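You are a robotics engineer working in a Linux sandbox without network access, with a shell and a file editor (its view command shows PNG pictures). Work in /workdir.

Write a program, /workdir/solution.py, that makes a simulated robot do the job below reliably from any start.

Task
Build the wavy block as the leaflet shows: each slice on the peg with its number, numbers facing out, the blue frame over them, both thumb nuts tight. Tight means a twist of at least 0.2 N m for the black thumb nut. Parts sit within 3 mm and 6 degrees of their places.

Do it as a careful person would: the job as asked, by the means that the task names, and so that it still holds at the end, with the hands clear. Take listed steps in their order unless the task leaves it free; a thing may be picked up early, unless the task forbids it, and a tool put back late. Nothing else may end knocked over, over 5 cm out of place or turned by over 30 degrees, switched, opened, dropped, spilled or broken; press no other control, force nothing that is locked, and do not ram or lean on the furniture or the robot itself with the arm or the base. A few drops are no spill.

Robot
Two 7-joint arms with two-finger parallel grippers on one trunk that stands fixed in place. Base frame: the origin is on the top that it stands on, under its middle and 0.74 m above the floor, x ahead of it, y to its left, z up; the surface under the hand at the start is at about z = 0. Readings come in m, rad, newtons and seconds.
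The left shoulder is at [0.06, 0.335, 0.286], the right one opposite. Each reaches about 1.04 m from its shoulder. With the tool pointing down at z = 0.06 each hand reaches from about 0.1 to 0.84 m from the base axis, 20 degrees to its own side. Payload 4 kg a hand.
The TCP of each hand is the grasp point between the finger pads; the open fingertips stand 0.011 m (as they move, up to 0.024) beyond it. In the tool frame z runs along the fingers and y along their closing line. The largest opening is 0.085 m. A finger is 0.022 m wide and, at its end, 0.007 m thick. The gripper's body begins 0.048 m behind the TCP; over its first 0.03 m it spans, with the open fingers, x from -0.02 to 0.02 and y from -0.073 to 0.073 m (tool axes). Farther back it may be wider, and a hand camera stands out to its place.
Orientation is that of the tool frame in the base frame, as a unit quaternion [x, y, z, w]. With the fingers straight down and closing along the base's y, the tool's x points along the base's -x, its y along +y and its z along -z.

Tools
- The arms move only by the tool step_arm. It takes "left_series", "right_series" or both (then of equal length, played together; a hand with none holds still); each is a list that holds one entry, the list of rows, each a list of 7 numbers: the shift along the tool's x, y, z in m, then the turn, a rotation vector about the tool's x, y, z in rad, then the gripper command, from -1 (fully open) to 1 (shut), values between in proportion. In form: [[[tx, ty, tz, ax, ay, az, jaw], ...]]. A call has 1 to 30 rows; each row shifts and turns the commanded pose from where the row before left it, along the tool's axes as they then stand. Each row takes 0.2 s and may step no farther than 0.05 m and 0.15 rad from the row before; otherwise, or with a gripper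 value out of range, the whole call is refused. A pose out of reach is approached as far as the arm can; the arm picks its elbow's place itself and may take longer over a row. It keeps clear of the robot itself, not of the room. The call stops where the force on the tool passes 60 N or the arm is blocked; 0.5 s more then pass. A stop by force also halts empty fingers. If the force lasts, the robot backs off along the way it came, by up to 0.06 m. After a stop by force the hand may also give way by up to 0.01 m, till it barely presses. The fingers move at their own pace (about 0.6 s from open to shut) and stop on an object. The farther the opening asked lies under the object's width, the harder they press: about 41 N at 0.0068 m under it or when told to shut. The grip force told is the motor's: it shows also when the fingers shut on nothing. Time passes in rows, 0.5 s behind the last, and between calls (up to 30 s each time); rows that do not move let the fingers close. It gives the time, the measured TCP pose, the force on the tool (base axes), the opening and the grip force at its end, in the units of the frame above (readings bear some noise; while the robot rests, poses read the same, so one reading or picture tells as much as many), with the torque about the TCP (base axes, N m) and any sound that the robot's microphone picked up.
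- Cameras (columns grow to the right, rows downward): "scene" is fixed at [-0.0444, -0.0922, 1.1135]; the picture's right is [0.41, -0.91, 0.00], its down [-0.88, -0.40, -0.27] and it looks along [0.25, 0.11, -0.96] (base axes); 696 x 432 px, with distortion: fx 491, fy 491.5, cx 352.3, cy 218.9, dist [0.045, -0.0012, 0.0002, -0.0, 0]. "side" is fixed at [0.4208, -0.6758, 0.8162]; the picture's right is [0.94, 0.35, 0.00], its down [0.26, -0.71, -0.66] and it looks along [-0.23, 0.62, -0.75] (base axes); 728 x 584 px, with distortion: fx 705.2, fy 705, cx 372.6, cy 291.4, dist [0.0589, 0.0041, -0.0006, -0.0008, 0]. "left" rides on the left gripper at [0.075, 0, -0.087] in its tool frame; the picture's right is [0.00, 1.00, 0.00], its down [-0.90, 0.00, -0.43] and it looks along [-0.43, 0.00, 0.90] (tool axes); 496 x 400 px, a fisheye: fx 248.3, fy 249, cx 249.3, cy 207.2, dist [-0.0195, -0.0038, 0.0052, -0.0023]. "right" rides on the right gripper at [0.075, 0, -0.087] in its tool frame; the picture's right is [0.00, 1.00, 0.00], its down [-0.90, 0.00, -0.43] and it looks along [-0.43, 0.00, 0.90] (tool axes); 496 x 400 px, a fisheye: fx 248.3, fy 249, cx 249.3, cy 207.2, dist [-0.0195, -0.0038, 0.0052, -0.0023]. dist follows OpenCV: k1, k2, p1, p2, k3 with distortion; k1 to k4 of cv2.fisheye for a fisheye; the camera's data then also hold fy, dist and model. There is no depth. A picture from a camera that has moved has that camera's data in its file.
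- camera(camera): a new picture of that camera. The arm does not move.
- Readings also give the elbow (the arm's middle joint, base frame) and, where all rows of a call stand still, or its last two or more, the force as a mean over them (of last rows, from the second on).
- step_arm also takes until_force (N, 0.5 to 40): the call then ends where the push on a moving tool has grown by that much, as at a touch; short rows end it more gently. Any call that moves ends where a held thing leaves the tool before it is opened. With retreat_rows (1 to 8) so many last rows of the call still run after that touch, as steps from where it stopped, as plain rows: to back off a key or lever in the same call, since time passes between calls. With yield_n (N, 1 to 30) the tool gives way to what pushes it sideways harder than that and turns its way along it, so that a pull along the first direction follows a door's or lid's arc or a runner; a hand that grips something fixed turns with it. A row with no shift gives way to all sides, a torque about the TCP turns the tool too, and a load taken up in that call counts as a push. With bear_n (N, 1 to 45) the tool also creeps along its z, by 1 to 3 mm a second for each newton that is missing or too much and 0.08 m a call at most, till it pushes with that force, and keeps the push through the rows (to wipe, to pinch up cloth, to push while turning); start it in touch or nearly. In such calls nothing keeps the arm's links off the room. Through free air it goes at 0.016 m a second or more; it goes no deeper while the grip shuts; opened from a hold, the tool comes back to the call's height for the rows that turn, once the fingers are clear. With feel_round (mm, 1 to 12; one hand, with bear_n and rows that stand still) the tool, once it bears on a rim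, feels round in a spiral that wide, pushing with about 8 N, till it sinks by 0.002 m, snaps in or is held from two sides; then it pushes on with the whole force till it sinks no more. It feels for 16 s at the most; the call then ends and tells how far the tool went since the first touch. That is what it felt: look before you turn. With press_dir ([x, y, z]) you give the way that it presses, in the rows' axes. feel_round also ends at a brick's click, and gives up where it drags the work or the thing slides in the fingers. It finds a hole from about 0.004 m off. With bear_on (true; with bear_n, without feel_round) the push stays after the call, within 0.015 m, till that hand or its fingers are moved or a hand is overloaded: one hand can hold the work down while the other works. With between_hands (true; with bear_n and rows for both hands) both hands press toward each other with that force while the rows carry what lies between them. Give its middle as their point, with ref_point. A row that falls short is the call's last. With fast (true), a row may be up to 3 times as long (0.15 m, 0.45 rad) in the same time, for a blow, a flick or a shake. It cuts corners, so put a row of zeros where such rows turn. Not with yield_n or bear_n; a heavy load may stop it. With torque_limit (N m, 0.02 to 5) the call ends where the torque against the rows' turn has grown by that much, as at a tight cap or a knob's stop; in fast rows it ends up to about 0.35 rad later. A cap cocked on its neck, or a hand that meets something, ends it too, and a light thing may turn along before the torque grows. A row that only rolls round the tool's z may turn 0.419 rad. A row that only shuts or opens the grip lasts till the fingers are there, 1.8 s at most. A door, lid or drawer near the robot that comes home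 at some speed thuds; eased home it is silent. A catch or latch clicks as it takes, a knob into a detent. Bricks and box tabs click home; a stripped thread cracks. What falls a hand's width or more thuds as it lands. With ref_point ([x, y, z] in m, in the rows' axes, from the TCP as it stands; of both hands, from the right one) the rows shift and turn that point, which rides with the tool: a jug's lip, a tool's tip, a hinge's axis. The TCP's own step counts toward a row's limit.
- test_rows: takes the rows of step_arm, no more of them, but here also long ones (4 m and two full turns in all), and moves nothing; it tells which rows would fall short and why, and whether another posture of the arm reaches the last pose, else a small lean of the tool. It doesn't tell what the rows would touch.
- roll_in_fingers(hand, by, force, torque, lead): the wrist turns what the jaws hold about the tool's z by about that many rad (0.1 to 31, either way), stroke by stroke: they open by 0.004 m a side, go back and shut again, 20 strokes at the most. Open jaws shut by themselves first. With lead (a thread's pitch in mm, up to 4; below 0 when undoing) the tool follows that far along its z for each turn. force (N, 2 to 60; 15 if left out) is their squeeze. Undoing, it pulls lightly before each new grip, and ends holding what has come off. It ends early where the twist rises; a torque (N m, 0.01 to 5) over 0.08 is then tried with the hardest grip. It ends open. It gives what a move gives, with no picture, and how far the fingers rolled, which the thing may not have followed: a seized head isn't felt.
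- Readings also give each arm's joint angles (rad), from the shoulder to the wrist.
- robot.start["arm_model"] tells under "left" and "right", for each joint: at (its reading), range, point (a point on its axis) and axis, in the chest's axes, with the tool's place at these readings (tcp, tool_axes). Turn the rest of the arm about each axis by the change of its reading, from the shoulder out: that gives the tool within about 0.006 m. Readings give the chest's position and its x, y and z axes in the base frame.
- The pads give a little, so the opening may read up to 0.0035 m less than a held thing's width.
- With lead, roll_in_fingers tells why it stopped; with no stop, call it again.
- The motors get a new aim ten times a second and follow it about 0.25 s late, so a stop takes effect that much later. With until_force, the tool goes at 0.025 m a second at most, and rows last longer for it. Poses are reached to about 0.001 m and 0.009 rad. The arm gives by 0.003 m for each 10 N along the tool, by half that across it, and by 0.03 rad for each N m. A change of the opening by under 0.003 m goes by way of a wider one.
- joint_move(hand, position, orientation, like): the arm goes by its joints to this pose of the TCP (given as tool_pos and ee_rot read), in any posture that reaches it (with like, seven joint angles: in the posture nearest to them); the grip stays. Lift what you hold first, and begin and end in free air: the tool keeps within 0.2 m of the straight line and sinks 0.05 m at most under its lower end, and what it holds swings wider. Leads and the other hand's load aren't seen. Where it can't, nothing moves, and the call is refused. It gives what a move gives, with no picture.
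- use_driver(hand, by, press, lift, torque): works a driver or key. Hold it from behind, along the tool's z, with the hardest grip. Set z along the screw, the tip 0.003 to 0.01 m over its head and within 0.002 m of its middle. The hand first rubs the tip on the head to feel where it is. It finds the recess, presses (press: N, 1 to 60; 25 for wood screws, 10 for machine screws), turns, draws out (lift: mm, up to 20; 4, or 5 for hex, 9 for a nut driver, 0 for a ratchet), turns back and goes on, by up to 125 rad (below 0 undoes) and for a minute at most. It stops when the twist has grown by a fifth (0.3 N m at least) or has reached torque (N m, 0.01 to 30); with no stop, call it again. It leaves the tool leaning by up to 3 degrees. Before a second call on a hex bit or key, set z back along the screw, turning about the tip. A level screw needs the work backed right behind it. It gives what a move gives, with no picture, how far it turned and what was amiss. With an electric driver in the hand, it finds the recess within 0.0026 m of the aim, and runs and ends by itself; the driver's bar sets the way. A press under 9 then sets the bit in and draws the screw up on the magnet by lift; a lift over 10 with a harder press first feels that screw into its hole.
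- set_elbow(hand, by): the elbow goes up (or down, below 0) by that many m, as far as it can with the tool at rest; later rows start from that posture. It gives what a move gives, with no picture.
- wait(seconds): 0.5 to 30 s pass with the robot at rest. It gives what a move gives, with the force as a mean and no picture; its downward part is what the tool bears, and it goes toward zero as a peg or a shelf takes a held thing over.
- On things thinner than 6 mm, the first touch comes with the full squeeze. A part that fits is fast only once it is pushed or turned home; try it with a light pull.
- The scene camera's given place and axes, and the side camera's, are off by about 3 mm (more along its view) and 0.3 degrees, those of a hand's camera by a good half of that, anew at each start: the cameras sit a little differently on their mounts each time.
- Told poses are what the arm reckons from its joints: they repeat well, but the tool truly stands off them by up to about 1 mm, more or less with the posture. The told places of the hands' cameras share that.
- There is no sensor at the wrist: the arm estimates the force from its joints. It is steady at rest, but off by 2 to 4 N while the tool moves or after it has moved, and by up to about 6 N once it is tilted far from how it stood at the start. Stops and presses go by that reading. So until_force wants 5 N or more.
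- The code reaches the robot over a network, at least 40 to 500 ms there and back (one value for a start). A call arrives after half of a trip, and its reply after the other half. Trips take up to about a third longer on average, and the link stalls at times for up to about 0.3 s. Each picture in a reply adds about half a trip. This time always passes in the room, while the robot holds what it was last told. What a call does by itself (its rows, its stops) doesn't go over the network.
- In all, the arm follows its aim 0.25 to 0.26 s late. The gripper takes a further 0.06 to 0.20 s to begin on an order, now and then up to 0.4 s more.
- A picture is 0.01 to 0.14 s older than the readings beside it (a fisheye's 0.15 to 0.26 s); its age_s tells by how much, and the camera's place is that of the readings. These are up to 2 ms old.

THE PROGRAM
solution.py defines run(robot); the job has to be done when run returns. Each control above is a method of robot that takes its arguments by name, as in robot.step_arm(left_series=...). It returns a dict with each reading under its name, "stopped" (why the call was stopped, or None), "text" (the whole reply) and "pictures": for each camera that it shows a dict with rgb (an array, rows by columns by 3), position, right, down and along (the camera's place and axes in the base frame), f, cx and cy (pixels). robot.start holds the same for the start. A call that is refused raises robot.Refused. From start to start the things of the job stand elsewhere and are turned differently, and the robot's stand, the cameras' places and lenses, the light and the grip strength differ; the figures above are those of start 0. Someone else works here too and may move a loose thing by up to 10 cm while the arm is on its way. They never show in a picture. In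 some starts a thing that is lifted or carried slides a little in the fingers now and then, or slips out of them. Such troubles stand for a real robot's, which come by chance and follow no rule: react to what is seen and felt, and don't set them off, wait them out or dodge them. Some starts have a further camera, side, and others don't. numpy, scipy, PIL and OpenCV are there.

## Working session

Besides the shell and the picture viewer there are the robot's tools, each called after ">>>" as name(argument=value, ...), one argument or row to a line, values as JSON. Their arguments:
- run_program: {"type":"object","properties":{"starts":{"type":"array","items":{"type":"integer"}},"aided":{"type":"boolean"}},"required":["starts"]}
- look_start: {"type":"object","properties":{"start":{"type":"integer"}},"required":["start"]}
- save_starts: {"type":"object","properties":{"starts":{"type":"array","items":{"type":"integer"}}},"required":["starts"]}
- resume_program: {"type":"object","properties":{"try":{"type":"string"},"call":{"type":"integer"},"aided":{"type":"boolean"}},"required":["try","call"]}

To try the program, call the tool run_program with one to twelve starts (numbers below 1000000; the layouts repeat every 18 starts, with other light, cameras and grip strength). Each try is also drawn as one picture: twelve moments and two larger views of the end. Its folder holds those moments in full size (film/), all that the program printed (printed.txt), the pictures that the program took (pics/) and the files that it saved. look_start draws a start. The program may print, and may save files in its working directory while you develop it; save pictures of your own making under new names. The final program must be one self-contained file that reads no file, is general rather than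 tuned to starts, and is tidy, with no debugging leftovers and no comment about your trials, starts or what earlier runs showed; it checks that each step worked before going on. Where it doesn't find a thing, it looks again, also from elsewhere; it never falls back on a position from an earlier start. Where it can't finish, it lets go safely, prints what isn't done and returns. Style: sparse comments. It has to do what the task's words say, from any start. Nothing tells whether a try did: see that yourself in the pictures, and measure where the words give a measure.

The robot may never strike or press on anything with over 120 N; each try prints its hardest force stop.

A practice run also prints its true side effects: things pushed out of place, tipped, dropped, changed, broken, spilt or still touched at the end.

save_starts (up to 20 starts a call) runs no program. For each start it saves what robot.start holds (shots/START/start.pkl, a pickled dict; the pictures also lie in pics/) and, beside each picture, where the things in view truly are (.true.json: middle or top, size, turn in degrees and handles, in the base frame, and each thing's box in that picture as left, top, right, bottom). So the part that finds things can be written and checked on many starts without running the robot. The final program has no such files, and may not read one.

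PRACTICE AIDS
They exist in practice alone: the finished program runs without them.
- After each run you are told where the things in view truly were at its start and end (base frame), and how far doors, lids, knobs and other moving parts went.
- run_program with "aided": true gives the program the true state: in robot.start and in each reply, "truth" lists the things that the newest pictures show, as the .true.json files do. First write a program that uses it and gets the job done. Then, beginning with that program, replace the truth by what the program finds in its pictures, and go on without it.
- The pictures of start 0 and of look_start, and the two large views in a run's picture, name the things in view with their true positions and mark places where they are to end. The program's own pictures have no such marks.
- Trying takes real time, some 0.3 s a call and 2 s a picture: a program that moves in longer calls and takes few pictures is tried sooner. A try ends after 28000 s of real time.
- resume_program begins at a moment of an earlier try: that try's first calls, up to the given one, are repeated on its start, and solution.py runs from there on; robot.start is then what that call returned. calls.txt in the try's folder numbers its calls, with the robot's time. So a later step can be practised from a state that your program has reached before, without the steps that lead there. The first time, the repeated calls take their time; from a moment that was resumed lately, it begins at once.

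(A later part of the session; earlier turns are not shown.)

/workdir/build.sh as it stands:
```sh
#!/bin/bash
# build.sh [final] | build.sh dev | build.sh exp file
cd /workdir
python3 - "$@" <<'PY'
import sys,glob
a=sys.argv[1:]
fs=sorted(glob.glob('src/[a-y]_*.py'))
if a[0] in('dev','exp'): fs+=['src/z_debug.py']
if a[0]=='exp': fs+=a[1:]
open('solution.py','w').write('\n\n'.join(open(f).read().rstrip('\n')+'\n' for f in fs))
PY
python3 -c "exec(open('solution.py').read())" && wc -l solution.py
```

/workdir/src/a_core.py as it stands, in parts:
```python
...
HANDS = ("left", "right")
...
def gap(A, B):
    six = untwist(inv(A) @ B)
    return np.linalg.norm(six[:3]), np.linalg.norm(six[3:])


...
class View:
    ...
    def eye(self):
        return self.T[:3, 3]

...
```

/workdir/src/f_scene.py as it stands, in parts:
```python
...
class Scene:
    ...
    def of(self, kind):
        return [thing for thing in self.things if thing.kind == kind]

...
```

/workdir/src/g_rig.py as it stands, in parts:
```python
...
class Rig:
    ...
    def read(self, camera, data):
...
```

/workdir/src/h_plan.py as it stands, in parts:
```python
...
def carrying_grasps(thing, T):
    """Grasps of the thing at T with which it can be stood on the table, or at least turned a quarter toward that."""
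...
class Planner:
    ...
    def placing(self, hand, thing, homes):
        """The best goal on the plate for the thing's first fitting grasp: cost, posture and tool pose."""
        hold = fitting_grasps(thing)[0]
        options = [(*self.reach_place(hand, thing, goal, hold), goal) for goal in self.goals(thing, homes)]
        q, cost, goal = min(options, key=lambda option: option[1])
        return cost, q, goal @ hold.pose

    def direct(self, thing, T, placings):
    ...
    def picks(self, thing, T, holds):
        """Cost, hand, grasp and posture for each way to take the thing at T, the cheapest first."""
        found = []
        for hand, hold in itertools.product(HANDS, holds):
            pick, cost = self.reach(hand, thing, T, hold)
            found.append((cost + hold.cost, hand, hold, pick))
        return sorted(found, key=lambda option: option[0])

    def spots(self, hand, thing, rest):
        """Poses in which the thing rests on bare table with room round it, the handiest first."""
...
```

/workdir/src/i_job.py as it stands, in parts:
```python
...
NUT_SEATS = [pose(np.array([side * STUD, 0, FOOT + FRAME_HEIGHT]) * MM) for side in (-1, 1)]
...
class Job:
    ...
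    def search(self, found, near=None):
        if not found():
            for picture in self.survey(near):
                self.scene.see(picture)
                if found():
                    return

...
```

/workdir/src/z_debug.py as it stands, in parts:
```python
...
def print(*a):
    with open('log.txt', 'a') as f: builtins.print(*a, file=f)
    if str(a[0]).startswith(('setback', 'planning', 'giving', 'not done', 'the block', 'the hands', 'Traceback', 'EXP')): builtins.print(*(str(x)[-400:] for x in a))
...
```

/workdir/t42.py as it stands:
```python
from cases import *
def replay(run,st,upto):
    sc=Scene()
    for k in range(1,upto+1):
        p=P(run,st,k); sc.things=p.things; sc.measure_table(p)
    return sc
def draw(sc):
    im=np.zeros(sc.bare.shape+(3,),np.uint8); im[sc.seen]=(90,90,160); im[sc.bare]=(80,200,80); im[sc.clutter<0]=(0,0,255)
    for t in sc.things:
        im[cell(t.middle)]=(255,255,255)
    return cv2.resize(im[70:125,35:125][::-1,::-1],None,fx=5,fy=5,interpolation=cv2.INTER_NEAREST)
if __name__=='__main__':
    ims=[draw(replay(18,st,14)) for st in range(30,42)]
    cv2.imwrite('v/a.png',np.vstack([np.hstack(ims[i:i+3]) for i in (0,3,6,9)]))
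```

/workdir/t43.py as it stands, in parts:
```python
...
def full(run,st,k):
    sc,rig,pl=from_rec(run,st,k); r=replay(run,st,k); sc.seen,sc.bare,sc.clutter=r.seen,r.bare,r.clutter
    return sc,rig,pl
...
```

```bash
cd /workdir && R=runs/026_start62/pics && python3 mont.py v/m1.png 4 0.75 0 $R/44[02]_right.png $R/450_right.png $R/451_scene.png $R/45[368]_right.png $R/46[025]_right.png $R/463_scene.png $R/471_left.png && python3 mont.py v/m2.png 4 0.75 0 $R/47[3579]_left.png $R/48[13]_left.png $R/486_right.png $R/49[146]_right.png $R/500_left.png $R/506_right.png
```

```text
(no output)
```

View /workdir/v/m1.png

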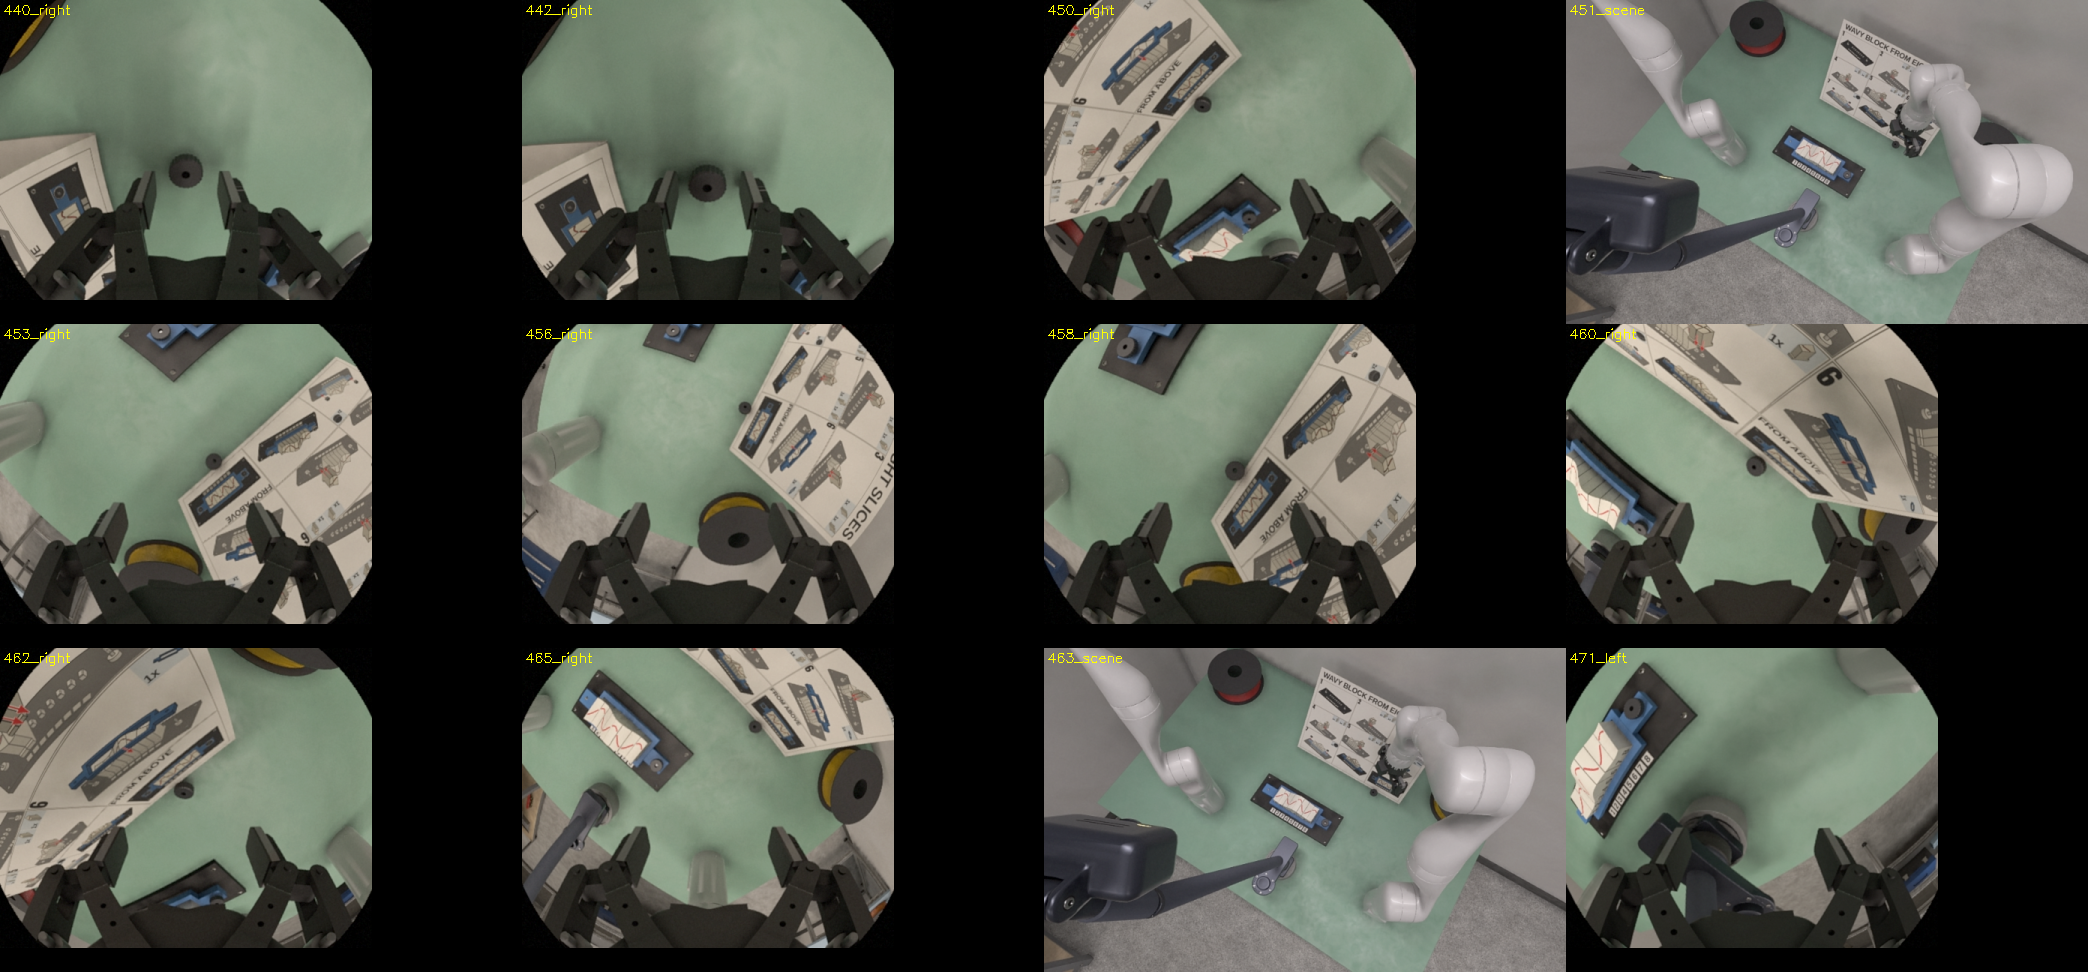

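```bash
cd /workdir && cp solution.py final_026.py && ./build.sh dev && cat runs/026_start62/pics/458_right.json | head -50; sed -n 380,575p runs/026_start61/calls.txt | awk '{printf "%s:%s:%s  ", $1,$2,$4} END{print ""}'
```

```text
2209 solution.py
{"position": [0.3274, -0.0559, 0.2371], "right": [0.8668, 0.4988, 0.0012], "down": [0.4493, -0.7818, 0.4324], "along": [0.2166, -0.3741, -0.9017], "f": 248.3, "cx": 249.3, "cy": 207.2, "fy": 249.0, "dist": [-0.0195, -0.0038, 0.0052, -0.0023], "model": "fisheye", "age_s": 0.222}380:1082.0:camera  381:1086.2:joint_move  382:1086.3:camera  383:1091.1:joint_move  384:1091.3:camera  385:1099.9:joint_move  386:1100.1:camera  387:1102.5:camera  388:1134.0:step_arm  389:1135.6:joint_move  390:1138.6:step_arm  391:1141.2:step_arm  392:1142.0:step_arm  393:1144.3:step_arm  394:1145.6:step_arm  395:1147.0:step_arm  396:1148.8:joint_move  397:1149.0:camera  398:1153.1:joint_move  399:1153.2:camera  400:1158.1:joint_move  401:1158.2:camera  402:1163.0:joint_move  403:1163.2:camera  404:1165.4:camera  405:1197.1:step_arm  406:1198.8:joint_move  407:1201.8:step_arm  408:1204.5:step_arm  409:1205.3:step_arm  410:1207.8:step_arm  411:1209.1:step_arm  412:1210.8:step_arm  413:1212.5:joint_move  414:1212.7:camera  415:1215.9:joint_move  416:1216.1:camera  417:1220.9:joint_move  418:1221.1:camera  419:1229.9:joint_move  420:1230.1:camera  421:1232.3:camera  422:1263.9:step_arm  423:1265.2:joint_move  424:1268.2:step_arm  425:1270.7:step_arm  426:1271.6:step_arm  427:1274.0:step_arm  428:1275.3:step_arm  429:1276.8:step_arm  430:1278.5:joint_move  431:1278.7:camera  432:1282.4:joint_move  433:1282.5:camera  434:1287.7:joint_move  435:1287.8:camera  436:1292.6:joint_move  437:1292.8:camera  438:1294.9:camera  439:1326.4:step_arm  440:1328.8:joint_move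  441:1331.8:step_arm  442:1334.5:step_arm  443:1335.3:step_arm  444:1337.8:step_arm  445:1339.1:step_arm  446:1340.6:step_arm  447:1342.2:joint_move  448:1342.4:camera  449:1346.0:joint_move  450:1346.2:camera  451:1351.0:joint_move  452:1351.2:camera  453:1360.0:joint_move  454:1360.1:camera  455:1362.4:camera  456:1394.1:step_arm  457:1395.4:joint_move  458:1398.4:step_arm  459:1400.9:step_arm  460:1401.7:step_arm  461:1404.0:step_arm  462:1405.4:step_arm  463:1407.1:step_arm  464:1408.8:joint_move  465:1408.9:camera  466:1412.2:joint_move  467:1412.3:camera  468:1417.3:joint_move  469:1417.5:camera  470:1422.3:joint_move  471:1422.5:camera  472:1424.9:camera  473:1456.5:step_arm  474:1458.4:joint_move  475:1461.4:step_arm  476:1463.9:step_arm  477:1464.8:step_arm  478:1467.0:step_arm  479:1468.3:step_arm  480:1469.8:step_arm  481:1471.4:joint_move  482:1471.6:camera  483:1475.1:joint_move  484:1475.3:camera  485:1480.1:joint_move  486:1480.3:camera  487:1485.1:joint_move  488:1485.3:camera  489:1487.3:camera  490:1518.9:step_arm  491:1520.4:joint_move  492:1523.3:step_arm  493:1526.0:step_arm  494:1526.9:step_arm  495:1529.2:step_arm  496:1530.5:step_arm  497:1532.0:step_arm  498:1533.6:joint_move  499:1533.7:camera  500:1536.9:joint_move  501:1537.1:camera  502:1542.1:joint_move  503:1542.2:camera  504:1551.1:joint_move  505:1551.3:camera  506:1553.7:camera  507:1585.4:step_arm  508:1589.3:joint_move  509:1592.3:step_arm  510:1594.8:step_arm  511:1595.7:step_arm  512:1598.2:step_arm  513:1599.4:step_arm  514:1600.9:step_arm  515:1602.6:joint_move  516:1602.8:camera  517:1606.3:joint_move  518:1606.5:camera  519:1611.4:joint_move  520:1611.5:camera  521:1616.3:joint_move  522:1616.5:camera  523:1618.5:camera  524:1650.3:step_arm  525:1652.4:joint_move  526:1652.6:camera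  527:1657.0:step_arm  528:1657.3:camera  529:1658.9:step_arm  530:1659.1:camera  531:1661.0:step_arm  532:1662.5:step_arm  533:1672.3:joint_move  534:1672.5:camera  535:1674.4:step_arm  536:1675.2:step_arm  537:1676.9:step_arm  538:1678.2:step_arm  539:1679.7:step_arm  540:1683.3:joint_move  541:1684.4:step_arm  542:1687.7:joint_move  543:1690.2:joint_move  544:1690.3:camera  545:1692.2:step_arm  546:1692.4:camera  547:1693.9:step_arm  548:1694.1:camera  549:1695.5:step_arm  550:1696.8:step_arm  551:1698.5:joint_move  552:1713.8:joint_move  553:1714.9:step_arm  554:1715.0:camera  555:1716.2:step_arm  556:1716.4:camera  557:1717.6:step_arm  558:1719.3:step_arm  559:1728.0:step_arm  560:1730.2:step_arm  561:1731.2:step_arm  562:1732.1:step_arm  563:1792.1:roll_in_fingers  564:1793.0:step_arm  565:1873.5:roll_in_fingers  566:1873.7:camera  567:1874.8:step_arm  568:1902.1:roll_in_fingers  569:1903.0:step_arm  570:1955.3:roll_in_fingers  571:1956.2:step_arm  572:1969.3:roll_in_fingers  573:1970.8:step_arm  574:1971.7:step_arm  575:1973.0:step_arm  
```

View /workdir/runs/026_start61/film.png

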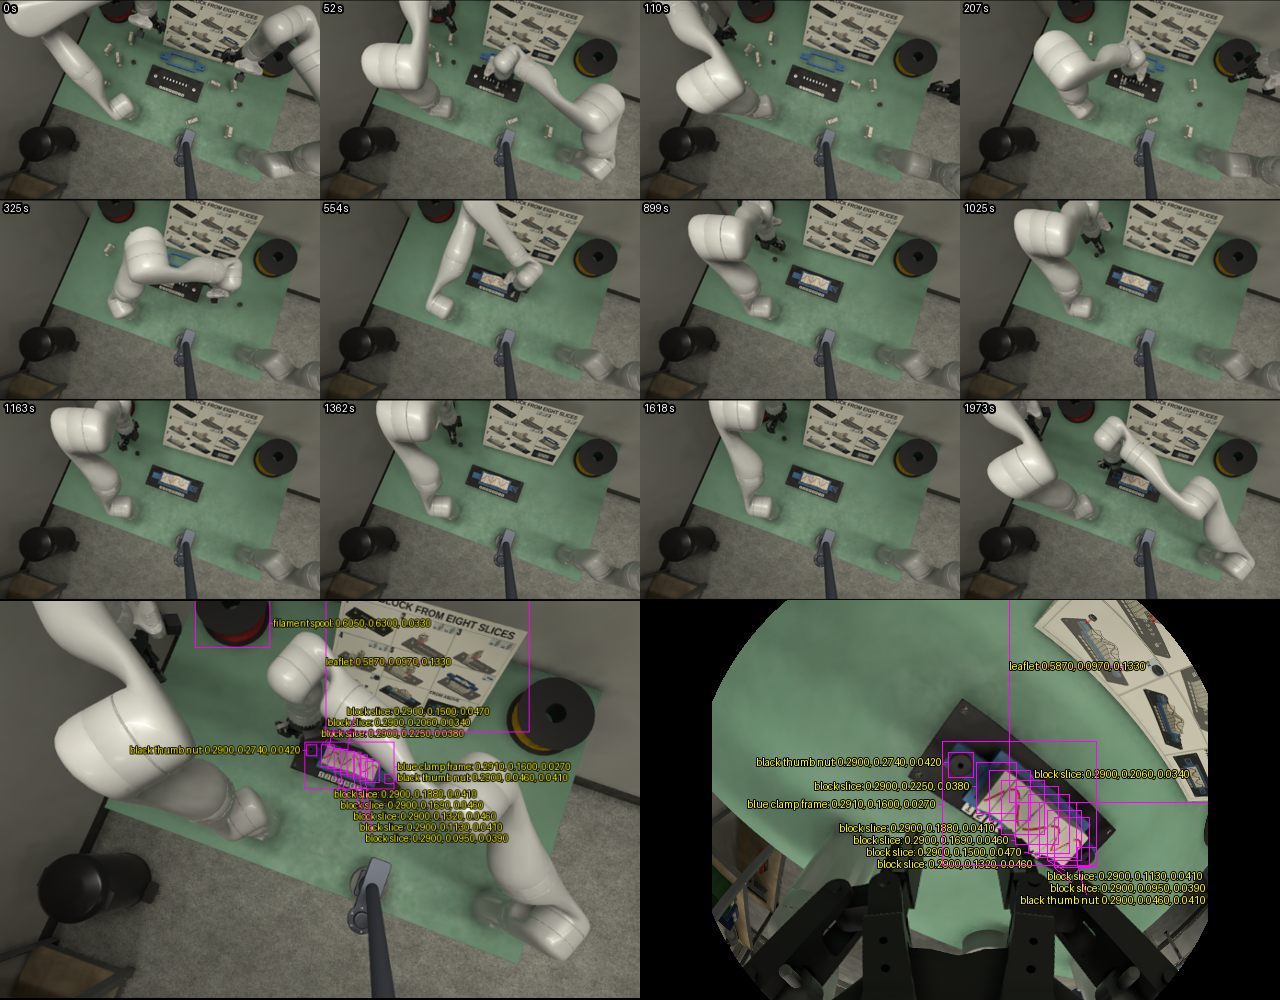

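>>> run_program(
  starts=[61,62],
  aided=true,
)

```text
start 61: the program ran to its end; ended at 1025 s after 350 calls; force stops 0; side effects: none; picture: runs/027_start61/film.png
truly, at the start (base frame, m): block slice middle [0.36, -0.051, 0.026], turned -6.0 degrees; block slice middle [0.148, 0.534, 0.022], turned -162.0 degrees; block slice middle [0.125, 0.0, 0.029], turned -140.0 degrees; block slice middle [0.307, 0.501, 0.034], turned -65.0 degrees; block slice middle [0.136, -0.199, 0.035], turned 95.0 degrees; block slice middle [0.388, -0.145, 0.034], turned -64.0 degrees; block slice middle [0.339, 0.574, 0.029], turned 76.0 degrees; block slice middle [0.448, 0.48, 0.027], turned -79.0 degrees; blue clamp frame middle [0.423, 0.16, 0.007], turned -88.0 degrees; black thumb nut middle [0.324, 0.422, 0.008], turned -48.0 degrees; black thumb nut middle [0.303, -0.221, 0.008], turned -91.0 degrees; leaflet middle [0.587, 0.097, 0.133], turned -87.0 degrees; filament spool middle [0.605, 0.63, 0.033], turned 90.0 degrees
truly, at the end (base frame, m): block slice middle [0.29, 0.225, 0.038], turned -90.0 degrees; block slice middle [0.29, 0.206, 0.034], turned -90.0 degrees; block slice middle [0.29, 0.188, 0.041], turned -90.0 degrees; block slice middle [0.29, 0.169, 0.046], turned -90.0 degrees; block slice middle [0.29, 0.151, 0.047], turned -90.0 degrees; block slice middle [0.29, 0.132, 0.046], turned -90.0 degrees; block slice middle [0.29, 0.113, 0.041], turned -90.0 degrees; block slice middle [0.29, 0.095, 0.039], turned -90.0 degrees; blue clamp frame middle [0.291, 0.16, 0.027], turned -90.0 degrees; black thumb nut middle [0.29, 0.274, 0.042], turned -69.0 degrees; black thumb nut middle [0.29, 0.046, 0.041], turned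 -102.0 degrees; leaflet middle [0.587, 0.097, 0.133], turned -87.0 degrees
the block is built

start 62: the program ran to its end; ended at 1176 s after 398 calls; force stops 0; side effects: none; picture: runs/027_start62/film.png
truly, at the start (base frame, m): block slice middle [0.324, -0.216, 0.026], turned -45.0 degrees; block slice middle [-0.039, 0.239, 0.022], turned 27.0 degrees; block slice middle [0.071, -0.109, 0.029], turned -141.0 degrees; block slice middle [0.19, 0.399, 0.034], turned -87.0 degrees; block slice middle [0.056, -0.194, 0.035], turned 68.0 degrees; block slice middle [0.17, -0.183, 0.034], turned -72.0 degrees; block slice middle [0.264, 0.528, 0.029], turned -26.0 degrees; block slice middle [0.193, 0.309, 0.027], turned 77.0 degrees; blue clamp frame middle [0.323, 0.053, 0.007], turned -90.0 degrees; black thumb nut middle [0.105, 0.034, 0.008], turned -78.0 degrees; black thumb nut middle [0.281, -0.349, 0.008], turned 37.0 degrees; filament spool middle [0.505, -0.41, 0.033], turned 90.0 degrees; leaflet middle [0.49, -0.024, 0.133], turned -90.0 degrees
truly, at the end (base frame, m): block slice middle [0.19, 0.125, 0.038], turned -90.0 degrees; block slice middle [0.19, 0.106, 0.034], turned -90.0 degrees; block slice middle [0.19, 0.088, 0.041], turned -90.0 degrees; block slice middle [0.19, 0.069, 0.046], turned -90.0 degrees; block slice middle [0.19, 0.05, 0.047], turned -90.0 degrees; block slice middle [0.19, 0.032, 0.046], turned -90.0 degrees; block slice middle [0.19, 0.014, 0.041], turned -90.0 degrees; block slice middle [0.19, -0.005, 0.039], turned -90.0 degrees; blue clamp frame middle [0.191, 0.061, 0.027], turned -90.0 degrees; black thumb nut middle [0.19, -0.054, 0.041], turned -55.0 degrees; black thumb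 nut middle [0.19, 0.174, 0.042], turned 122.0 degrees; leaflet middle [0.49, -0.024, 0.133], turned -90.0 degrees; filament spool middle [0.505, 0.53, 0.033], turned 90.0 degrees
setback: the slice slipped out of the fingers
the block is built
```

```bash
cd /workdir && grep -n "PLAN\|PULL\|CLEARING\|setback\|planning" runs/027_start61/log.txt | cut -c1-250 | tail -8; grep -n "PLAN\|PULL\|CLEARING\|setback\|planning" runs/027_start62/log.txt | cut -c1-250 | tail -12; cat cases.py; cat t43.py
```

```text
252:PLAN slice5(0.135,-0.198,95) left [0.052 0.    0.    0.    0.    0.    0.03 ] final=True goal=[0.2904 0.1511] q=[ 0.9566  0.8544 -0.9     1.4395  0.6957  1.181   2.6629] -> [0.6699 0.2058 0.     2.2091 0.0004 0.727  0.9018]
294:PLAN slice6(0.388,-0.144,-65) left [0.052 0.    0.    0.    0.    0.    0.03 ] final=True goal=[0.2904 0.1325] q=[0.966  0.7837 0.     1.2311 0.0025 1.1245 0.1624] -> [0.7174 0.233  0.     2.1786 0.0004 0.7302 0.8542]
334:PLAN slice7(0.340,0.574,76) left [0.052 0.    0.    0.    0.    0.    0.02 ] final=True goal=[0.2903 0.1139] q=[-0.7231  0.401   0.      2.0112  0.0057  0.7247 -0.6059] -> [0.7614 0.279  0.     2.1586 0.0004 0.7041 0.8103]
375:PLAN slice8(0.448,0.479,-79) left [0.052 0.    0.    0.    0.    0.    0.02 ] final=True goal=[0.2903 0.0953] q=[-0.3561  0.4755  0.      1.8836  0.0043  0.7806  1.7304] -> [0.8019 0.3066 0.     2.1226 0.0004 0.7127 0.7698]
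415:PLAN frame(0.422,0.162,92) left [ 0.0756  3.1416  0.      0.     -0.02    0.      0.    ] final=True goal=[0.2904 0.1604] q=[0.4764 0.4994 0.     1.921  0.0015 0.7215 1.0579] -> [0.6848 0.2694 0.     2.2373 0.0004 0.635  0.8868]
450:PLAN nut(0.303,-0.220,0) left [0.0252 3.6652 0.     0.     0.     0.     0.    ] final=True goal=[0.2903 0.0463] q=[1.153  0.854  0.     1.1604 0.0005 1.1269 1.4648] -> [ 0.8858  0.3454  0.      2.0076  0.0003  0.7889 -2.4557]
494:PLAN nut(0.323,0.422,0) right [ 0.0252  1.5708 -0.5236  3.1416  0.      0.01    0.01  ] final=False goal=[0.14   0.0474] q=[ 1.1521  1.0188  0.      0.9444 -0.3122  0.7166 -2.5341] -> [ 0.9406  0.4481  0.      2.2128 -0.9791  0.6375 -0.8752]
520:PLAN nut(0.140,0.047,45) right [0.0252 0.     0.     0.     0.     0.     0.    ] final=True goal=[0.2891 0.2752] q=[ 1.3585  0.4449  0.      1.9874 -0.      0.7093 -0.5732] -> [ 1.2069  0.9454  0.      0.8563 -0.0002  1.3398  2.4585]
197:setback: the slice slipped out of the fingers
216:PLAN slice4(0.222,0.384,-81) right [ 0.052   0.      0.2618  3.1416 -0.      0.      0.03  ] final=False goal=[0.38   0.2806] q=[ 1.3005  0.9882  0.      0.835  -0.1195  1.0813  0.4713] -> [ 1.0238  0.8815  0.      1.0612 -0.1628  0.9802  0.623 ]
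242:PLAN slice4(0.380,0.281,-90) left [0.052 0.    0.    0.    0.    0.    0.03 ] final=True goal=[0.1892 0.07  ] q=[0.1647 0.2904 0.     2.1441 0.     0.7071 1.4061] -> [ 1.1126  0.2089  0.      2.2111 -0.0002  0.7216  0.4583]
286:PLAN slice5(0.056,-0.195,69) left [0.052 0.    0.    0.    0.    0.    0.03 ] final=True goal=[0.19   0.0501] q=[ 1.5754  0.6517  0.      1.488   0.0052  1.0024 -2.7798] -> [ 1.1384  0.2414  0.      2.1572 -0.0003  0.7431  0.4325]
327:PLAN slice6(0.170,-0.184,-72) left [0.052 0.    0.    0.    0.    0.    0.03 ] final=True goal=[0.19   0.0315] q=[ 1.3553  0.6731  0.      1.4533 -0.0011  1.0121 -0.0894] -> [ 1.162   0.2776  0.      2.1111 -0.0003  0.7529  0.4089]
367:PLAN slice7(0.263,0.530,-26) left [0.052 0.    0.    0.    0.    0.    0.02 ] final=True goal=[0.19   0.0129] q=[-0.7603  0.2473  0.      2.2711  0.0043  0.6228  1.2093] -> [ 1.1833  0.3303  0.      2.0756 -0.0003  0.7357  0.3876]
408:PLAN slice8(0.192,0.306,77) right [0.052 0.    0.    0.    0.    0.    0.02 ] final=True goal=[ 0.19   -0.0057] q=[ 1.3641  0.983   0.      0.8531 -0.0003  1.3025 -0.0201] -> [ 1.1798  0.3286  0.      2.0855 -0.0002  0.7276 -2.7504]
452:PLAN frame(0.321,0.053,90) right [ 0.0756  3.1416  0.      0.     -0.02    0.      0.    ] final=True goal=[0.1892 0.0607] q=[ 0.9415  0.5698  0.      1.7801 -0.0029  0.7997 -2.5144] -> [ 1.2316  0.4349  0.      1.9519 -0.0002  0.755  -2.8023]
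487:PLAN nut(0.104,0.035,-0) left [ 0.0252  0.      0.2618  3.1416 -0.      0.      0.    ] final=False goal=[0.32   0.0706] q=[ 1.1558  0.3616  0.      2.1953 -0.3644  0.726   2.2766] -> [ 0.5537  0.4506  0.      2.0263 -0.3736  0.7618  2.0868]
513:PLAN nut(0.320,0.071,45) left [0.0252 2.618  0.     0.     0.     0.     0.    ] final=True goal=[ 0.19   -0.0547] q=[0.7808 0.4134 0.     2.0456 0.     0.6826 2.099 ] -> [ 1.2416  0.4207  0.      1.8799 -0.0003  0.8411 -2.2887]
557:PLAN nut(0.280,-0.348,-0) left [ 0.0252  1.0472  0.2618  3.1416 -0.     -0.      0.    ] final=False goal=[ 0.35   -0.3194] q=[ 1.1599  1.0179  0.      0.8414 -0.2308  1.1351  1.0169] -> [ 1.0453  1.0352  0.      0.8038 -0.2451  1.1807  1.1289]
580:PLAN nut(0.350,-0.319,0) right [0.0252 3.6652 0.     0.     0.     0.     0.    ] final=True goal=[0.19   0.1735] q=[ 0.032   0.2829  0.      2.2764 -0.      0.5823 -2.65  ] -> [ 1.3152  0.6398  0.      1.4759 -0.0002  1.026   2.3501]
from t32 import *
def from_rec(run,st,k=None):
    if k is None: k=int(sorted(glob.glob(f'runs/{run:03d}_start{st}/p*.pkl'))[-1][-7:-4])
    p=P(run,st,k); sc=Scene(); sc.things=p.things; sc.table=p.rec['table']; sc.bare=p.rec['bare']
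    rig=Rig(R(st%18),sc); rig.state.update(p.rec['state']); rig.mount=p.rec['mount']
    return sc,rig,Planner(rig)
def hard():
    for st in (1,4,5):
        sc,rig,pl=from_rec(13,st); yield f'13_{st}',sc,rig,pl,[t for t in sc.things if t.astray][0]
    L=located()
    for d in D:
        if (d[0],d[2]) in ((2,61),(3,50),(7,52)):
            sc,rig,pl=from_rec(12,d[0],d[2]); t=Thing('slice',SLICES[d[5]],L[d]); t.number=d[5]; sc.things.append(t); yield f'12_{d[0]}',sc,rig,pl,t
if __name__=='__main__':
  for name,sc,rig,pl,t in hard():
    print(name,t.middle,t.number)
    hs=carrying_grasps(t,t.T)
    for h in hs:
        tool=t.T@h.pose; b=hand_balls(h.opening); pts=apply(tool,b[:,:3])
        st=(stand_distance(pts)-SELF_MARGIN-b[:,3]); rm=rig.room_distance(pts,[t])-b[:,3]
        who=min((o for o in sc.things if o is not t),key=lambda o:(box_distance(pts,o.T,o.shape.hull)-b[:,3]).min())
        print(f'   w={h.width} lean={np.degrees(h.name[2]):.0f} cam={h.name[3]:.1f} tilt={np.degrees(np.arccos(-tool[2,2])):.0f} stand {st.min()*1000:.0f}@{st.argmin()} room {rm.min()*1000:.0f}@{rm.argmin()} {who.kind}',[round(pl.reach(hand,t,t.T,h)[1],1) for hand in HANDS])
from t42 import *
def full(run,st,k):
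    sc,rig,pl=from_rec(run,st,k); r=replay(run,st,k); sc.seen,sc.bare,sc.clutter=r.seen,r.bare,r.clutter
    return sc,rig,pl
def chain(sc,rig,pl,t):
    homes={'slice':[PEGS[t.number or 1]],'frame':[FRAME_SEAT],'nut':NUT_SEATS}[t.kind]
    for k in range(5):
        t0=time.time(); q=pl.plan(t,homes)
        if q is None:
            w=pl.pull(t); print('   pull',w and (w[0],w[3]),f't={time.time()-t0:.0f}')
            if w is None: return
            t.T=pose(w[3])@t.T; continue
        n=q.grasp.name
        print(f'   {q.hand[0]} cost {pl.reach(q.hand,t,t.T,q.grasp)[1]:.1f} -> {pl.reach(q.hand,t,q.goal,q.grasp)[1]:.1f}'+(' final' if q.final else f' w={n[0]} yaw={np.degrees(n[1]):.0f} lean={np.degrees(n[2]):.0f} tool tilt {np.degrees(np.arccos(-(t.T@q.grasp.pose)[2,2])):.0f}->{np.degrees(np.arccos(-(q.goal@q.grasp.pose)[2,2])):.0f} to {q.goal[:2,3].round(2)} tilt {np.degrees(np.arccos(q.goal[2,2])):.0f}'),f't={time.time()-t0:.0f}',flush=True)
        t.T=q.goal
        if q.final: break
if __name__=='__main__':
  for k in (90,95,101,104):
    sc,rig,pl=full(18,36,k); t=[t for t in sc.of('slice') if t.loose]
    if not t: print(k,'none'); continue
    t=t[0]; t.number=8; t.shape=SLICES[8]
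    print(k,t.middle,t.astray,[ (round(c,1),h,round(np.degrees(g.name[2]))) for c,h,g,_ in pl.picks(t,t.T,carrying_grasps(t,t.T))[:8]])
    chain(sc,rig,pl,t)
```

```bash
cd /workdir && sed -n 270,382p runs/026_start61/calls.txt | awk '{printf "%s:%s:%s  ", $1,$2,$4} END{print ""}'; ls runs/026_start61/pics/*.png | xargs -n1 basename | tr '\n' ' '
```

```text
270:455.3:camera  271:457.2:step_arm  272:457.4:camera  273:458.9:step_arm  274:459.1:camera  275:461.0:step_arm  276:462.3:step_arm  277:474.3:joint_move  278:475.4:step_arm  279:475.6:camera  280:477.0:step_arm  281:477.2:camera  282:478.4:step_arm  283:480.2:step_arm  284:487.2:step_arm  285:489.2:step_arm  286:490.8:step_arm  287:491.7:step_arm  288:553.6:roll_in_fingers  289:554.5:step_arm  290:626.2:roll_in_fingers  291:627.1:step_arm  292:678.7:roll_in_fingers  293:678.9:camera  294:680.0:step_arm  295:705.1:roll_in_fingers  296:706.0:step_arm  297:730.4:roll_in_fingers  298:731.3:step_arm  299:766.7:roll_in_fingers  300:768.1:step_arm  301:799.4:step_arm  302:803.0:joint_move  303:806.0:step_arm  304:808.6:step_arm  305:809.5:step_arm  306:811.8:step_arm  307:813.1:step_arm  308:814.6:step_arm  309:816.4:joint_move  310:816.6:camera  311:820.9:joint_move  312:821.1:camera  313:825.9:joint_move  314:826.1:camera  315:830.9:joint_move  316:831.0:camera  317:833.0:camera  318:864.5:step_arm  319:866.0:joint_move  320:869.0:step_arm  321:871.7:step_arm  322:872.6:step_arm  323:874.9:step_arm  324:876.1:step_arm  325:877.8:step_arm  326:879.6:joint_move  327:879.8:camera  328:883.1:joint_move  329:883.3:camera  330:888.3:joint_move  331:888.5:camera  332:897.3:joint_move  333:897.5:camera  334:899.5:camera  335:931.2:step_arm  336:933.6:joint_move  337:936.6:step_arm  338:939.2:step_arm  339:940.0:step_arm  340:942.5:step_arm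  341:943.8:step_arm  342:945.3:step_arm  343:947.1:joint_move  344:947.2:camera  345:949.5:camera  346:953.3:joint_move  347:953.5:camera  348:958.2:joint_move  349:958.4:camera  350:967.2:joint_move  351:967.4:camera  352:969.4:camera  353:1001.0:step_arm  354:1002.3:joint_move  355:1005.2:step_arm  356:1007.7:step_arm  357:1008.6:step_arm  358:1010.9:step_arm  359:1012.1:step_arm  360:1013.6:step_arm  361:1015.4:joint_move  362:1015.5:camera  363:1019.4:joint_move  364:1019.6:camera  365:1024.6:joint_move  366:1024.8:camera  367:1029.6:joint_move  368:1029.8:camera  369:1032.0:camera  370:1063.6:step_arm  371:1066.4:joint_move  372:1069.4:step_arm  373:1071.9:step_arm  374:1072.7:step_arm  375:1075.0:step_arm  376:1076.3:step_arm  377:1077.8:step_arm  378:1079.6:joint_move  379:1079.8:camera  380:1082.0:camera  381:1086.2:joint_move  382:1086.3:camera  
000_left.png 000_right.png 000_scene.png 000_side.png 005_left.png 008_left.png 011_left.png 014_left.png 015_scene.png 019_right.png 022_right.png 025_right.png 028_right.png 029_scene.png 033_left.png 034_scene.png 037_right.png 038_scene.png 040_left.png 044_right.png 047_right.png 049_right.png 054_right.png 057_right.png 059_right.png 063_right.png 066_right.png 070_left.png 072_left.png 074_left.png 079_left.png 081_left.png 090_left.png 092_left.png 094_left.png 101_left.png 104_left.png 106_left.png 109_left.png 113_left.png 117_left.png 120_left.png 122_left.png 126_left.png 128_left.png 137_right.png 139_right.png 142_right.png 147_right.png 151_right.png 153_right.png 156_right.png 159_right.png 163_left.png 165_left.png 167_left.png 173_left.png 176_left.png 178_left.png 181_left.png 184_left.png 189_left.png 191_left.png 193_left.png 199_left.png 202_left.png 204_left.png 207_left.png 210_left.png 214_left.png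 216_left.png 218_left.png 222_left.png 225_left.png 227_left.png 231_left.png 234_left.png 237_left.png 239_left.png 241_left.png 247_left.png 250_left.png 252_left.png 255_left.png 258_left.png 261_left.png 264_left.png 266_left.png 270_left.png 273_left.png 275_left.png 278_left.png 281_left.png 285_left.png 287_left.png 289_left.png 293_left.png 296_left.png 299_left.png 302_left.png 306_left.png 308_left.png 310_left.png 315_left.png 317_left.png 333_left.png 352_left.png 354_left.png 356_left.png 358_left.png 359_scene.png 370_left.png 372_left.png 374_left.png 376_left.png 377_scene.png 388_left.png 389_scene.png 391_left.png 393_left.png 395_left.png 396_scene.png 406_left.png 408_left.png 411_left.png 413_left.png 414_scene.png 424_left.png 425_scene.png 427_left.png 429_left.png 431_left.png 432_scene.png 442_left.png 444_left.png 446_left.png 449_left.png 450_scene.png 460_left.png 462_left.png 464_left.png 467_left.png 468_scene.png 478_left.png 480_left.png 482_left.png 484_left.png 485_scene.png 495_left.png 497_left.png 499_left.png 501_left.png 502_scene.png 512_left.png 514_left.png 516_left.png 518_left.png 519_scene.png 529_left.png 531_left.png 533_left.png 535_left.png 536_scene.png 546_left.png 548_left.png 550_left.png 552_left.png 553_scene.png 563_left.png 565_left.png 567_left.png 569_left.png 570_scene.png 573_left.png 575_left.png 577_left.png 581_left.png 591_right.png 593_right.png 595_right.png 602_right.png 604_right.png 615_right.png 
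```

```bash
cd /workdir && sed -n 484,497p runs/027_start61/log.txt | cut -c1-200; cat t42.py | head -30; cat > t50.py <<'E'
from t43 import *
import re
L=open('runs/027_start61/log.txt').read().splitlines()
k=[int(re.search(r'picture p(\d+)',l)[1]) for l in L[494:] if 'picture p' in l][0]
sc,rig,pl=full(27,61,k)
t=[t for t in sc.of('nut') if t.loose][0]
homes=[s for s in NUT_SEATS if all(gap(o.home,s)[0]>0.01 for o in sc.of('nut') if o.home is not None)]
pls={h:pl.placing(h,t,homes) for h in HANDS}
print(k,t.middle,{h:pls[h][0] for h in HANDS})
print([(round(c,1),h,round(np.degrees(g.name[2]))) for c,h,g,_ in pl.picks(t,t.T,carrying_grasps(t,t.T))[:40]])
for hand in HANDS:
    sp=pl.spots(hand,t,np.eye(4)); print(hand,len(sp))
    seen={}
    for i,s in enumerate(sp):
        key=tuple(s[:2,3].round(2))
        if key not in seen: seen[key]=(i,pl.direct(t,s,pls)[0])
        if len(seen)>70: break
    print([(k[0].item(),k[1].item(),i,round(float(c),1)) for k,(i,c) in seen.items()])
E
time python3 t50.py
```

```text
   #292 626.9 step_arm left {'until_force': 10} p=[0.2901, 0.0461, 0.065] F=[-0.4, -1.3, -0.1] w=0.0393 q7=2.803  
   #293 678.9 roll_in_fingers left {'torque': 0.3, 'by': 31, 'force': 20, 'lead': 1.0} p=[0.2901, 0.0456, 0.0635] F=[-0.9, -1.1, -0.2] w=0.0396 q7=0.529 the twist at the wrist rose to the torque asked
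   picture p105 left (#294) cpu=59
     plate [-0.1 0.6 0.2 | 0.0 0.0 0.0] support 0.65
NUT HEIGHT 0.5
   #295 680.2 step_arm left {'until_force': 10} p=[0.2899, 0.0464, 0.0611] F=[-1.3, -1.4, 1.0] w=0.0396 q7=0.525  
   #296 705.8 roll_in_fingers left {'torque': 0.4, 'by': 4, 'force': 60} p=[0.2883, 0.044, 0.0618] F=[0.0, -1.8, 0.3] w=0.0388 q7=1.136  {'fingers rolled': 3.997, 'strokes': 3}
   #297 706.7 step_arm left {'until_force': 10} p=[0.2899, 0.0458, 0.0607] F=[-0.7, -1.2, -0.4] w=0.0393 q7=1.14  
   #298 734.7 roll_in_fingers left {'torque': 0.3, 'by': 4, 'force': 60} p=[0.2904, 0.0437, 0.0614] F=[0.1, -0.5, 0.4] w=0.0396 q7=2.793 the twist at the wrist rose to the torque asked for {'fingers r
   #299 736.2 step_arm left  p=[0.2899, 0.0441, 0.1517] F=[0.0, -1.6, -0.4] w=0.0396 q7=2.92  
PLAN nut(0.323,0.422,0) right [ 0.0252  1.5708 -0.5236  3.1416  0.      0.01    0.01  ] final=False goal=[0.14   0.0474] q=[ 1.1521  1.0188  0.      0.9444 -0.3122  0.7166 -2.5341] -> [ 0.9406  0.4481
   #300 770.6 joint_move left  p=[0.2769, 0.602, 0.3233] F=[-1.1, -0.7, 0.3] w=0.0396 q7=2.916  
   #301 771.9 step_arm right  p=[0.3481, -0.5253, 0.3234] F=[0.0, 0.7, -1.0] w=0.042 q7=-2.653  
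   #302 775.0 joint_move right  p=[0.5147, -0.2899, 0.4022] F=[1.5, 0.4, -1.2] w=0.042 q7=-2.461  
from cases import *
def replay(run,st,upto):
    sc=Scene()
    for k in range(1,upto+1):
        p=P(run,st,k); sc.things=p.things; sc.measure_table(p)
    return sc
def draw(sc):
    im=np.zeros(sc.bare.shape+(3,),np.uint8); im[sc.seen]=(90,90,160); im[sc.bare]=(80,200,80); im[sc.clutter<0]=(0,0,255)
    for t in sc.things:
        im[cell(t.middle)]=(255,255,255)
    return cv2.resize(im[70:125,35:125][::-1,::-1],None,fx=5,fy=5,interpolation=cv2.INTER_NEAREST)
if __name__=='__main__':
    ims=[draw(replay(18,st,14)) for st in range(30,42)]
    cv2.imwrite('v/a.png',np.vstack([np.hstack(ims[i:i+3]) for i in (0,3,6,9)]))
106 [0.3233 0.4216 0.0075] {'left': inf, 'right': np.float64(0.8134657595556457)}
[(np.float64(0.8), 'left', 15), (np.float64(0.9), 'right', -30), (np.float64(0.9), 'left', 15), (np.float64(1.0), 'left', 15), (np.float64(1.1), 'right', -30), (np.float64(1.1), 'left', -15), (np.float64(1.1), 'left', 15), (np.float64(1.1), 'right', -30), (np.float64(1.2), 'left', 15), (np.float64(1.2), 'left', 15), (np.float64(1.2), 'left', 30), (np.float64(1.2), 'right', -30), (np.float64(1.2), 'left', 30), (np.float64(1.2), 'left', 30), (np.float64(1.2), 'left', -15), (np.float64(1.3), 'left', -30), (np.float64(1.3), 'left', -30), (np.float64(1.3), 'left', 0), (np.float64(1.3), 'left', 15), (np.float64(1.3), 'left', 30), (np.float64(1.3), 'left', 0), (np.float64(1.3), 'left', 30), (np.float64(1.4), 'right', -30), (np.float64(1.4), 'left', 30), (np.float64(1.4), 'left', 15), (np.float64(1.4), 'left', 0), (np.float64(1.4), 'left', 30), (np.float64(1.4), 'right', -45), (np.float64(1.4), 'left', 0), (np.float64(1.5), 'left', 0), (np.float64(1.5), 'right', -45), (np.float64(1.5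), 'left', 15), (np.float64(1.5), 'right', -30), (np.float64(1.5), 'left', -15), (np.float64(1.5), 'left', 0), (np.float64(1.6), 'left', 30), (np.float64(1.6), 'right', -30), (np.float64(1.6), 'left', 0), (np.float64(1.7), 'left', 45), (np.float64(1.7), 'left', 30)]
left 2776
[(0.35, 0.41, 0, inf), (0.35, 0.44, 2, inf), (0.35, 0.47, 6, inf), (0.38, 0.41, 7, inf), (0.38, 0.44, 12, inf), (0.38, 0.47, 17, inf), (0.32, 0.47, 20, inf), (0.41, 0.41, 24, inf), (0.32, 0.5, 26, inf), (0.41, 0.44, 27, inf), (0.41, 0.47, 33, inf), (0.38, 0.5, 37, inf), (0.35, 0.5, 39, inf), (0.41, 0.38, 46, inf), (0.32, 0.44, 52, inf), (0.35, 0.53, 53, inf), (0.44, 0.41, 59, inf), (0.38, 0.53, 60, inf), (0.32, 0.53, 62, inf), (0.29, 0.53, 64, inf), (0.41, 0.5, 65, inf), (0.44, 0.47, 72, inf), (0.44, 0.44, 75, inf), (0.44, 0.38, 80, inf), (0.41, 0.53, 84, inf), (0.29, 0.56, 90, inf), (0.35, 0.56, 95, inf), (0.44, 0.5, 99, inf), (0.32, 0.41, 122, inf), (0.47, 0.44, 126, inf), (0.47, 0.47, 130, inf), (0.29, 0.5, 137, inf), (0.44, 0.53, 149, inf), (0.38, 0.56, 155, inf), (0.32, 0.59, 164, inf), (0.29, 0.59, 173, inf), (0.47, 0.5, 174, inf), (0.41, 0.56, 180, inf), (0.32, 0.56, 195, inf), (0.35, 0.59, 197, inf), (0.26, 0.56, 200, inf), (0.47, 0.41, 205, inf), (0.38, 0.59, 214, inf), (0.5, 0.41, 218, inf), (0.26, 0.59, 226, inf), (0.38, 0.38, 233, inf), (0.5, 0.44, 244, inf), (0.32, 0.62, 261, inf), (0.41, 0.59, 262, inf), (0.5, 0.47, 265, inf), (0.29, 0.47, 286, inf), (0.23, 0.59, 298, inf), (0.41, 0.35, 300, inf), (0.29, 0.62, 306, inf), (0.47, 0.38, 312, inf), (0.35, 0.62, 314, inf), (0.38, 0.62, 323, inf), (0.53, 0.41, 325, inf), (0.26, 0.62, 329, inf), (0.23, 0.62, 331, inf), (0.53, 0.44, 342, inf), (0.41, 0.62, 346, inf), (0.26, 0.53, 352, inf), (0.29, 0.65, 385, inf), (0.53, 0.47, 397, inf), (0.56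, 0.44, 399, inf), (0.56, 0.41, 405, inf), (0.2, 0.62, 406, inf), (0.29, 0.44, 408, inf), (0.35, 0.65, 415, inf), (0.32, 0.65, 417, inf)]
right 2776
[(0.35, 0.41, 0, inf), (0.41, 0.38, 2, inf), (0.32, 0.41, 3, inf), (0.38, 0.41, 6, inf), (0.38, 0.38, 9, inf), (0.41, 0.35, 15, inf), (0.41, 0.2, 17, 1.4), (0.14, 0.05, 18, 1.5), (0.41, 0.17, 27, 1.4), (0.35, 0.44, 38, inf), (0.35, 0.38, 39, inf), (0.14, 0.02, 45, 1.5), (0.14, -0.01, 51, 1.5), (0.41, 0.14, 66, 1.4), (0.41, -0.04, 67, 1.5), (0.32, 0.44, 68, inf), (0.44, 0.38, 75, inf), (0.32, -0.07, 80, 1.5), (0.41, 0.11, 84, 1.4), (0.26, -0.07, 87, 1.5), (0.29, -0.07, 88, 1.5), (0.41, -0.07, 97, 1.5), (0.32, 0.38, 98, inf), (0.23, -0.07, 101, 1.7), (0.35, -0.07, 109, 1.5), (0.38, -0.07, 110, 1.5), (0.41, 0.08, 116, 1.4), (0.29, 0.41, 119, inf), (0.41, 0.41, 124, inf), (0.17, -0.04, 127, 1.7), (0.14, -0.04, 142, 1.9), (0.14, 0.08, 146, 1.5), (0.38, -0.1, 147, 1.5), (0.38, 0.44, 149, inf), (0.35, -0.1, 151, 1.5), (0.2, -0.07, 159, 1.9), (0.26, -0.1, 163, 1.8), (0.29, -0.1, 165, 1.5), (0.41, -0.1, 200, 1.5), (0.32, -0.1, 205, 1.5), (0.35, -0.13, 206, 1.5), (0.38, 0.35, 208, inf), (0.29, -0.13, 238, 1.8), (0.41, 0.05, 241, 1.4), (0.38, -0.13, 243, 1.5), (0.44, 0.35, 256, inf), (0.44, 0.2, 263, 1.4), (0.41, -0.13, 275, 1.5), (0.32, 0.47, 279, inf), (0.23, -0.1, 284, 2.1), (0.32, -0.13, 291, 1.5), (0.32, -0.16, 303, 1.7), (0.44, 0.41, 305, inf), (0.17, -0.07, 320, 2.1), (0.38, -0.16, 323, 1.5), (0.41, -0.16, 329, 1.5), (0.44, 0.17, 330, 1.4), (0.17, 0.05, 344, 1.5), (0.35, 0.47, 345, inf), (0.29, 0.38, 346, inf), (0.14, 0.11, 358, 1.5), (0.35, -0.16, 365, 1.5), (0.41, 0.02, 366, 1.5), (0.41, -0.01, 368, 1.5), (0.17, 0.02, 371, 1.5), (0.29, 0.44, 376, inf), (0.26, 0.41, 395, inf), (0.44, 0.14, 399, 1.4), (0.41, 0.44, 408, inf), (0.44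, 0.11, 415, 1.4), (0.44, -0.16, 424, 1.5)]
real	0m12.424s
user	0m12.099s
sys	0m0.235s
```

```bash
cd /workdir && R=runs/026_start62/pics && python3 mont.py v/m2.png 5 0.7 0 $R/47[3579]_left.png $R/48[13]_left.png $R/53[2468]_right.png $R/54[2579]_left.png $R/55[14]_left.png $R/55[79]_right.png $R/56[1468]_right.png $R/571_left.png $R/57[79]_right.png $R/582_right.png
```

```text
(no output)
```

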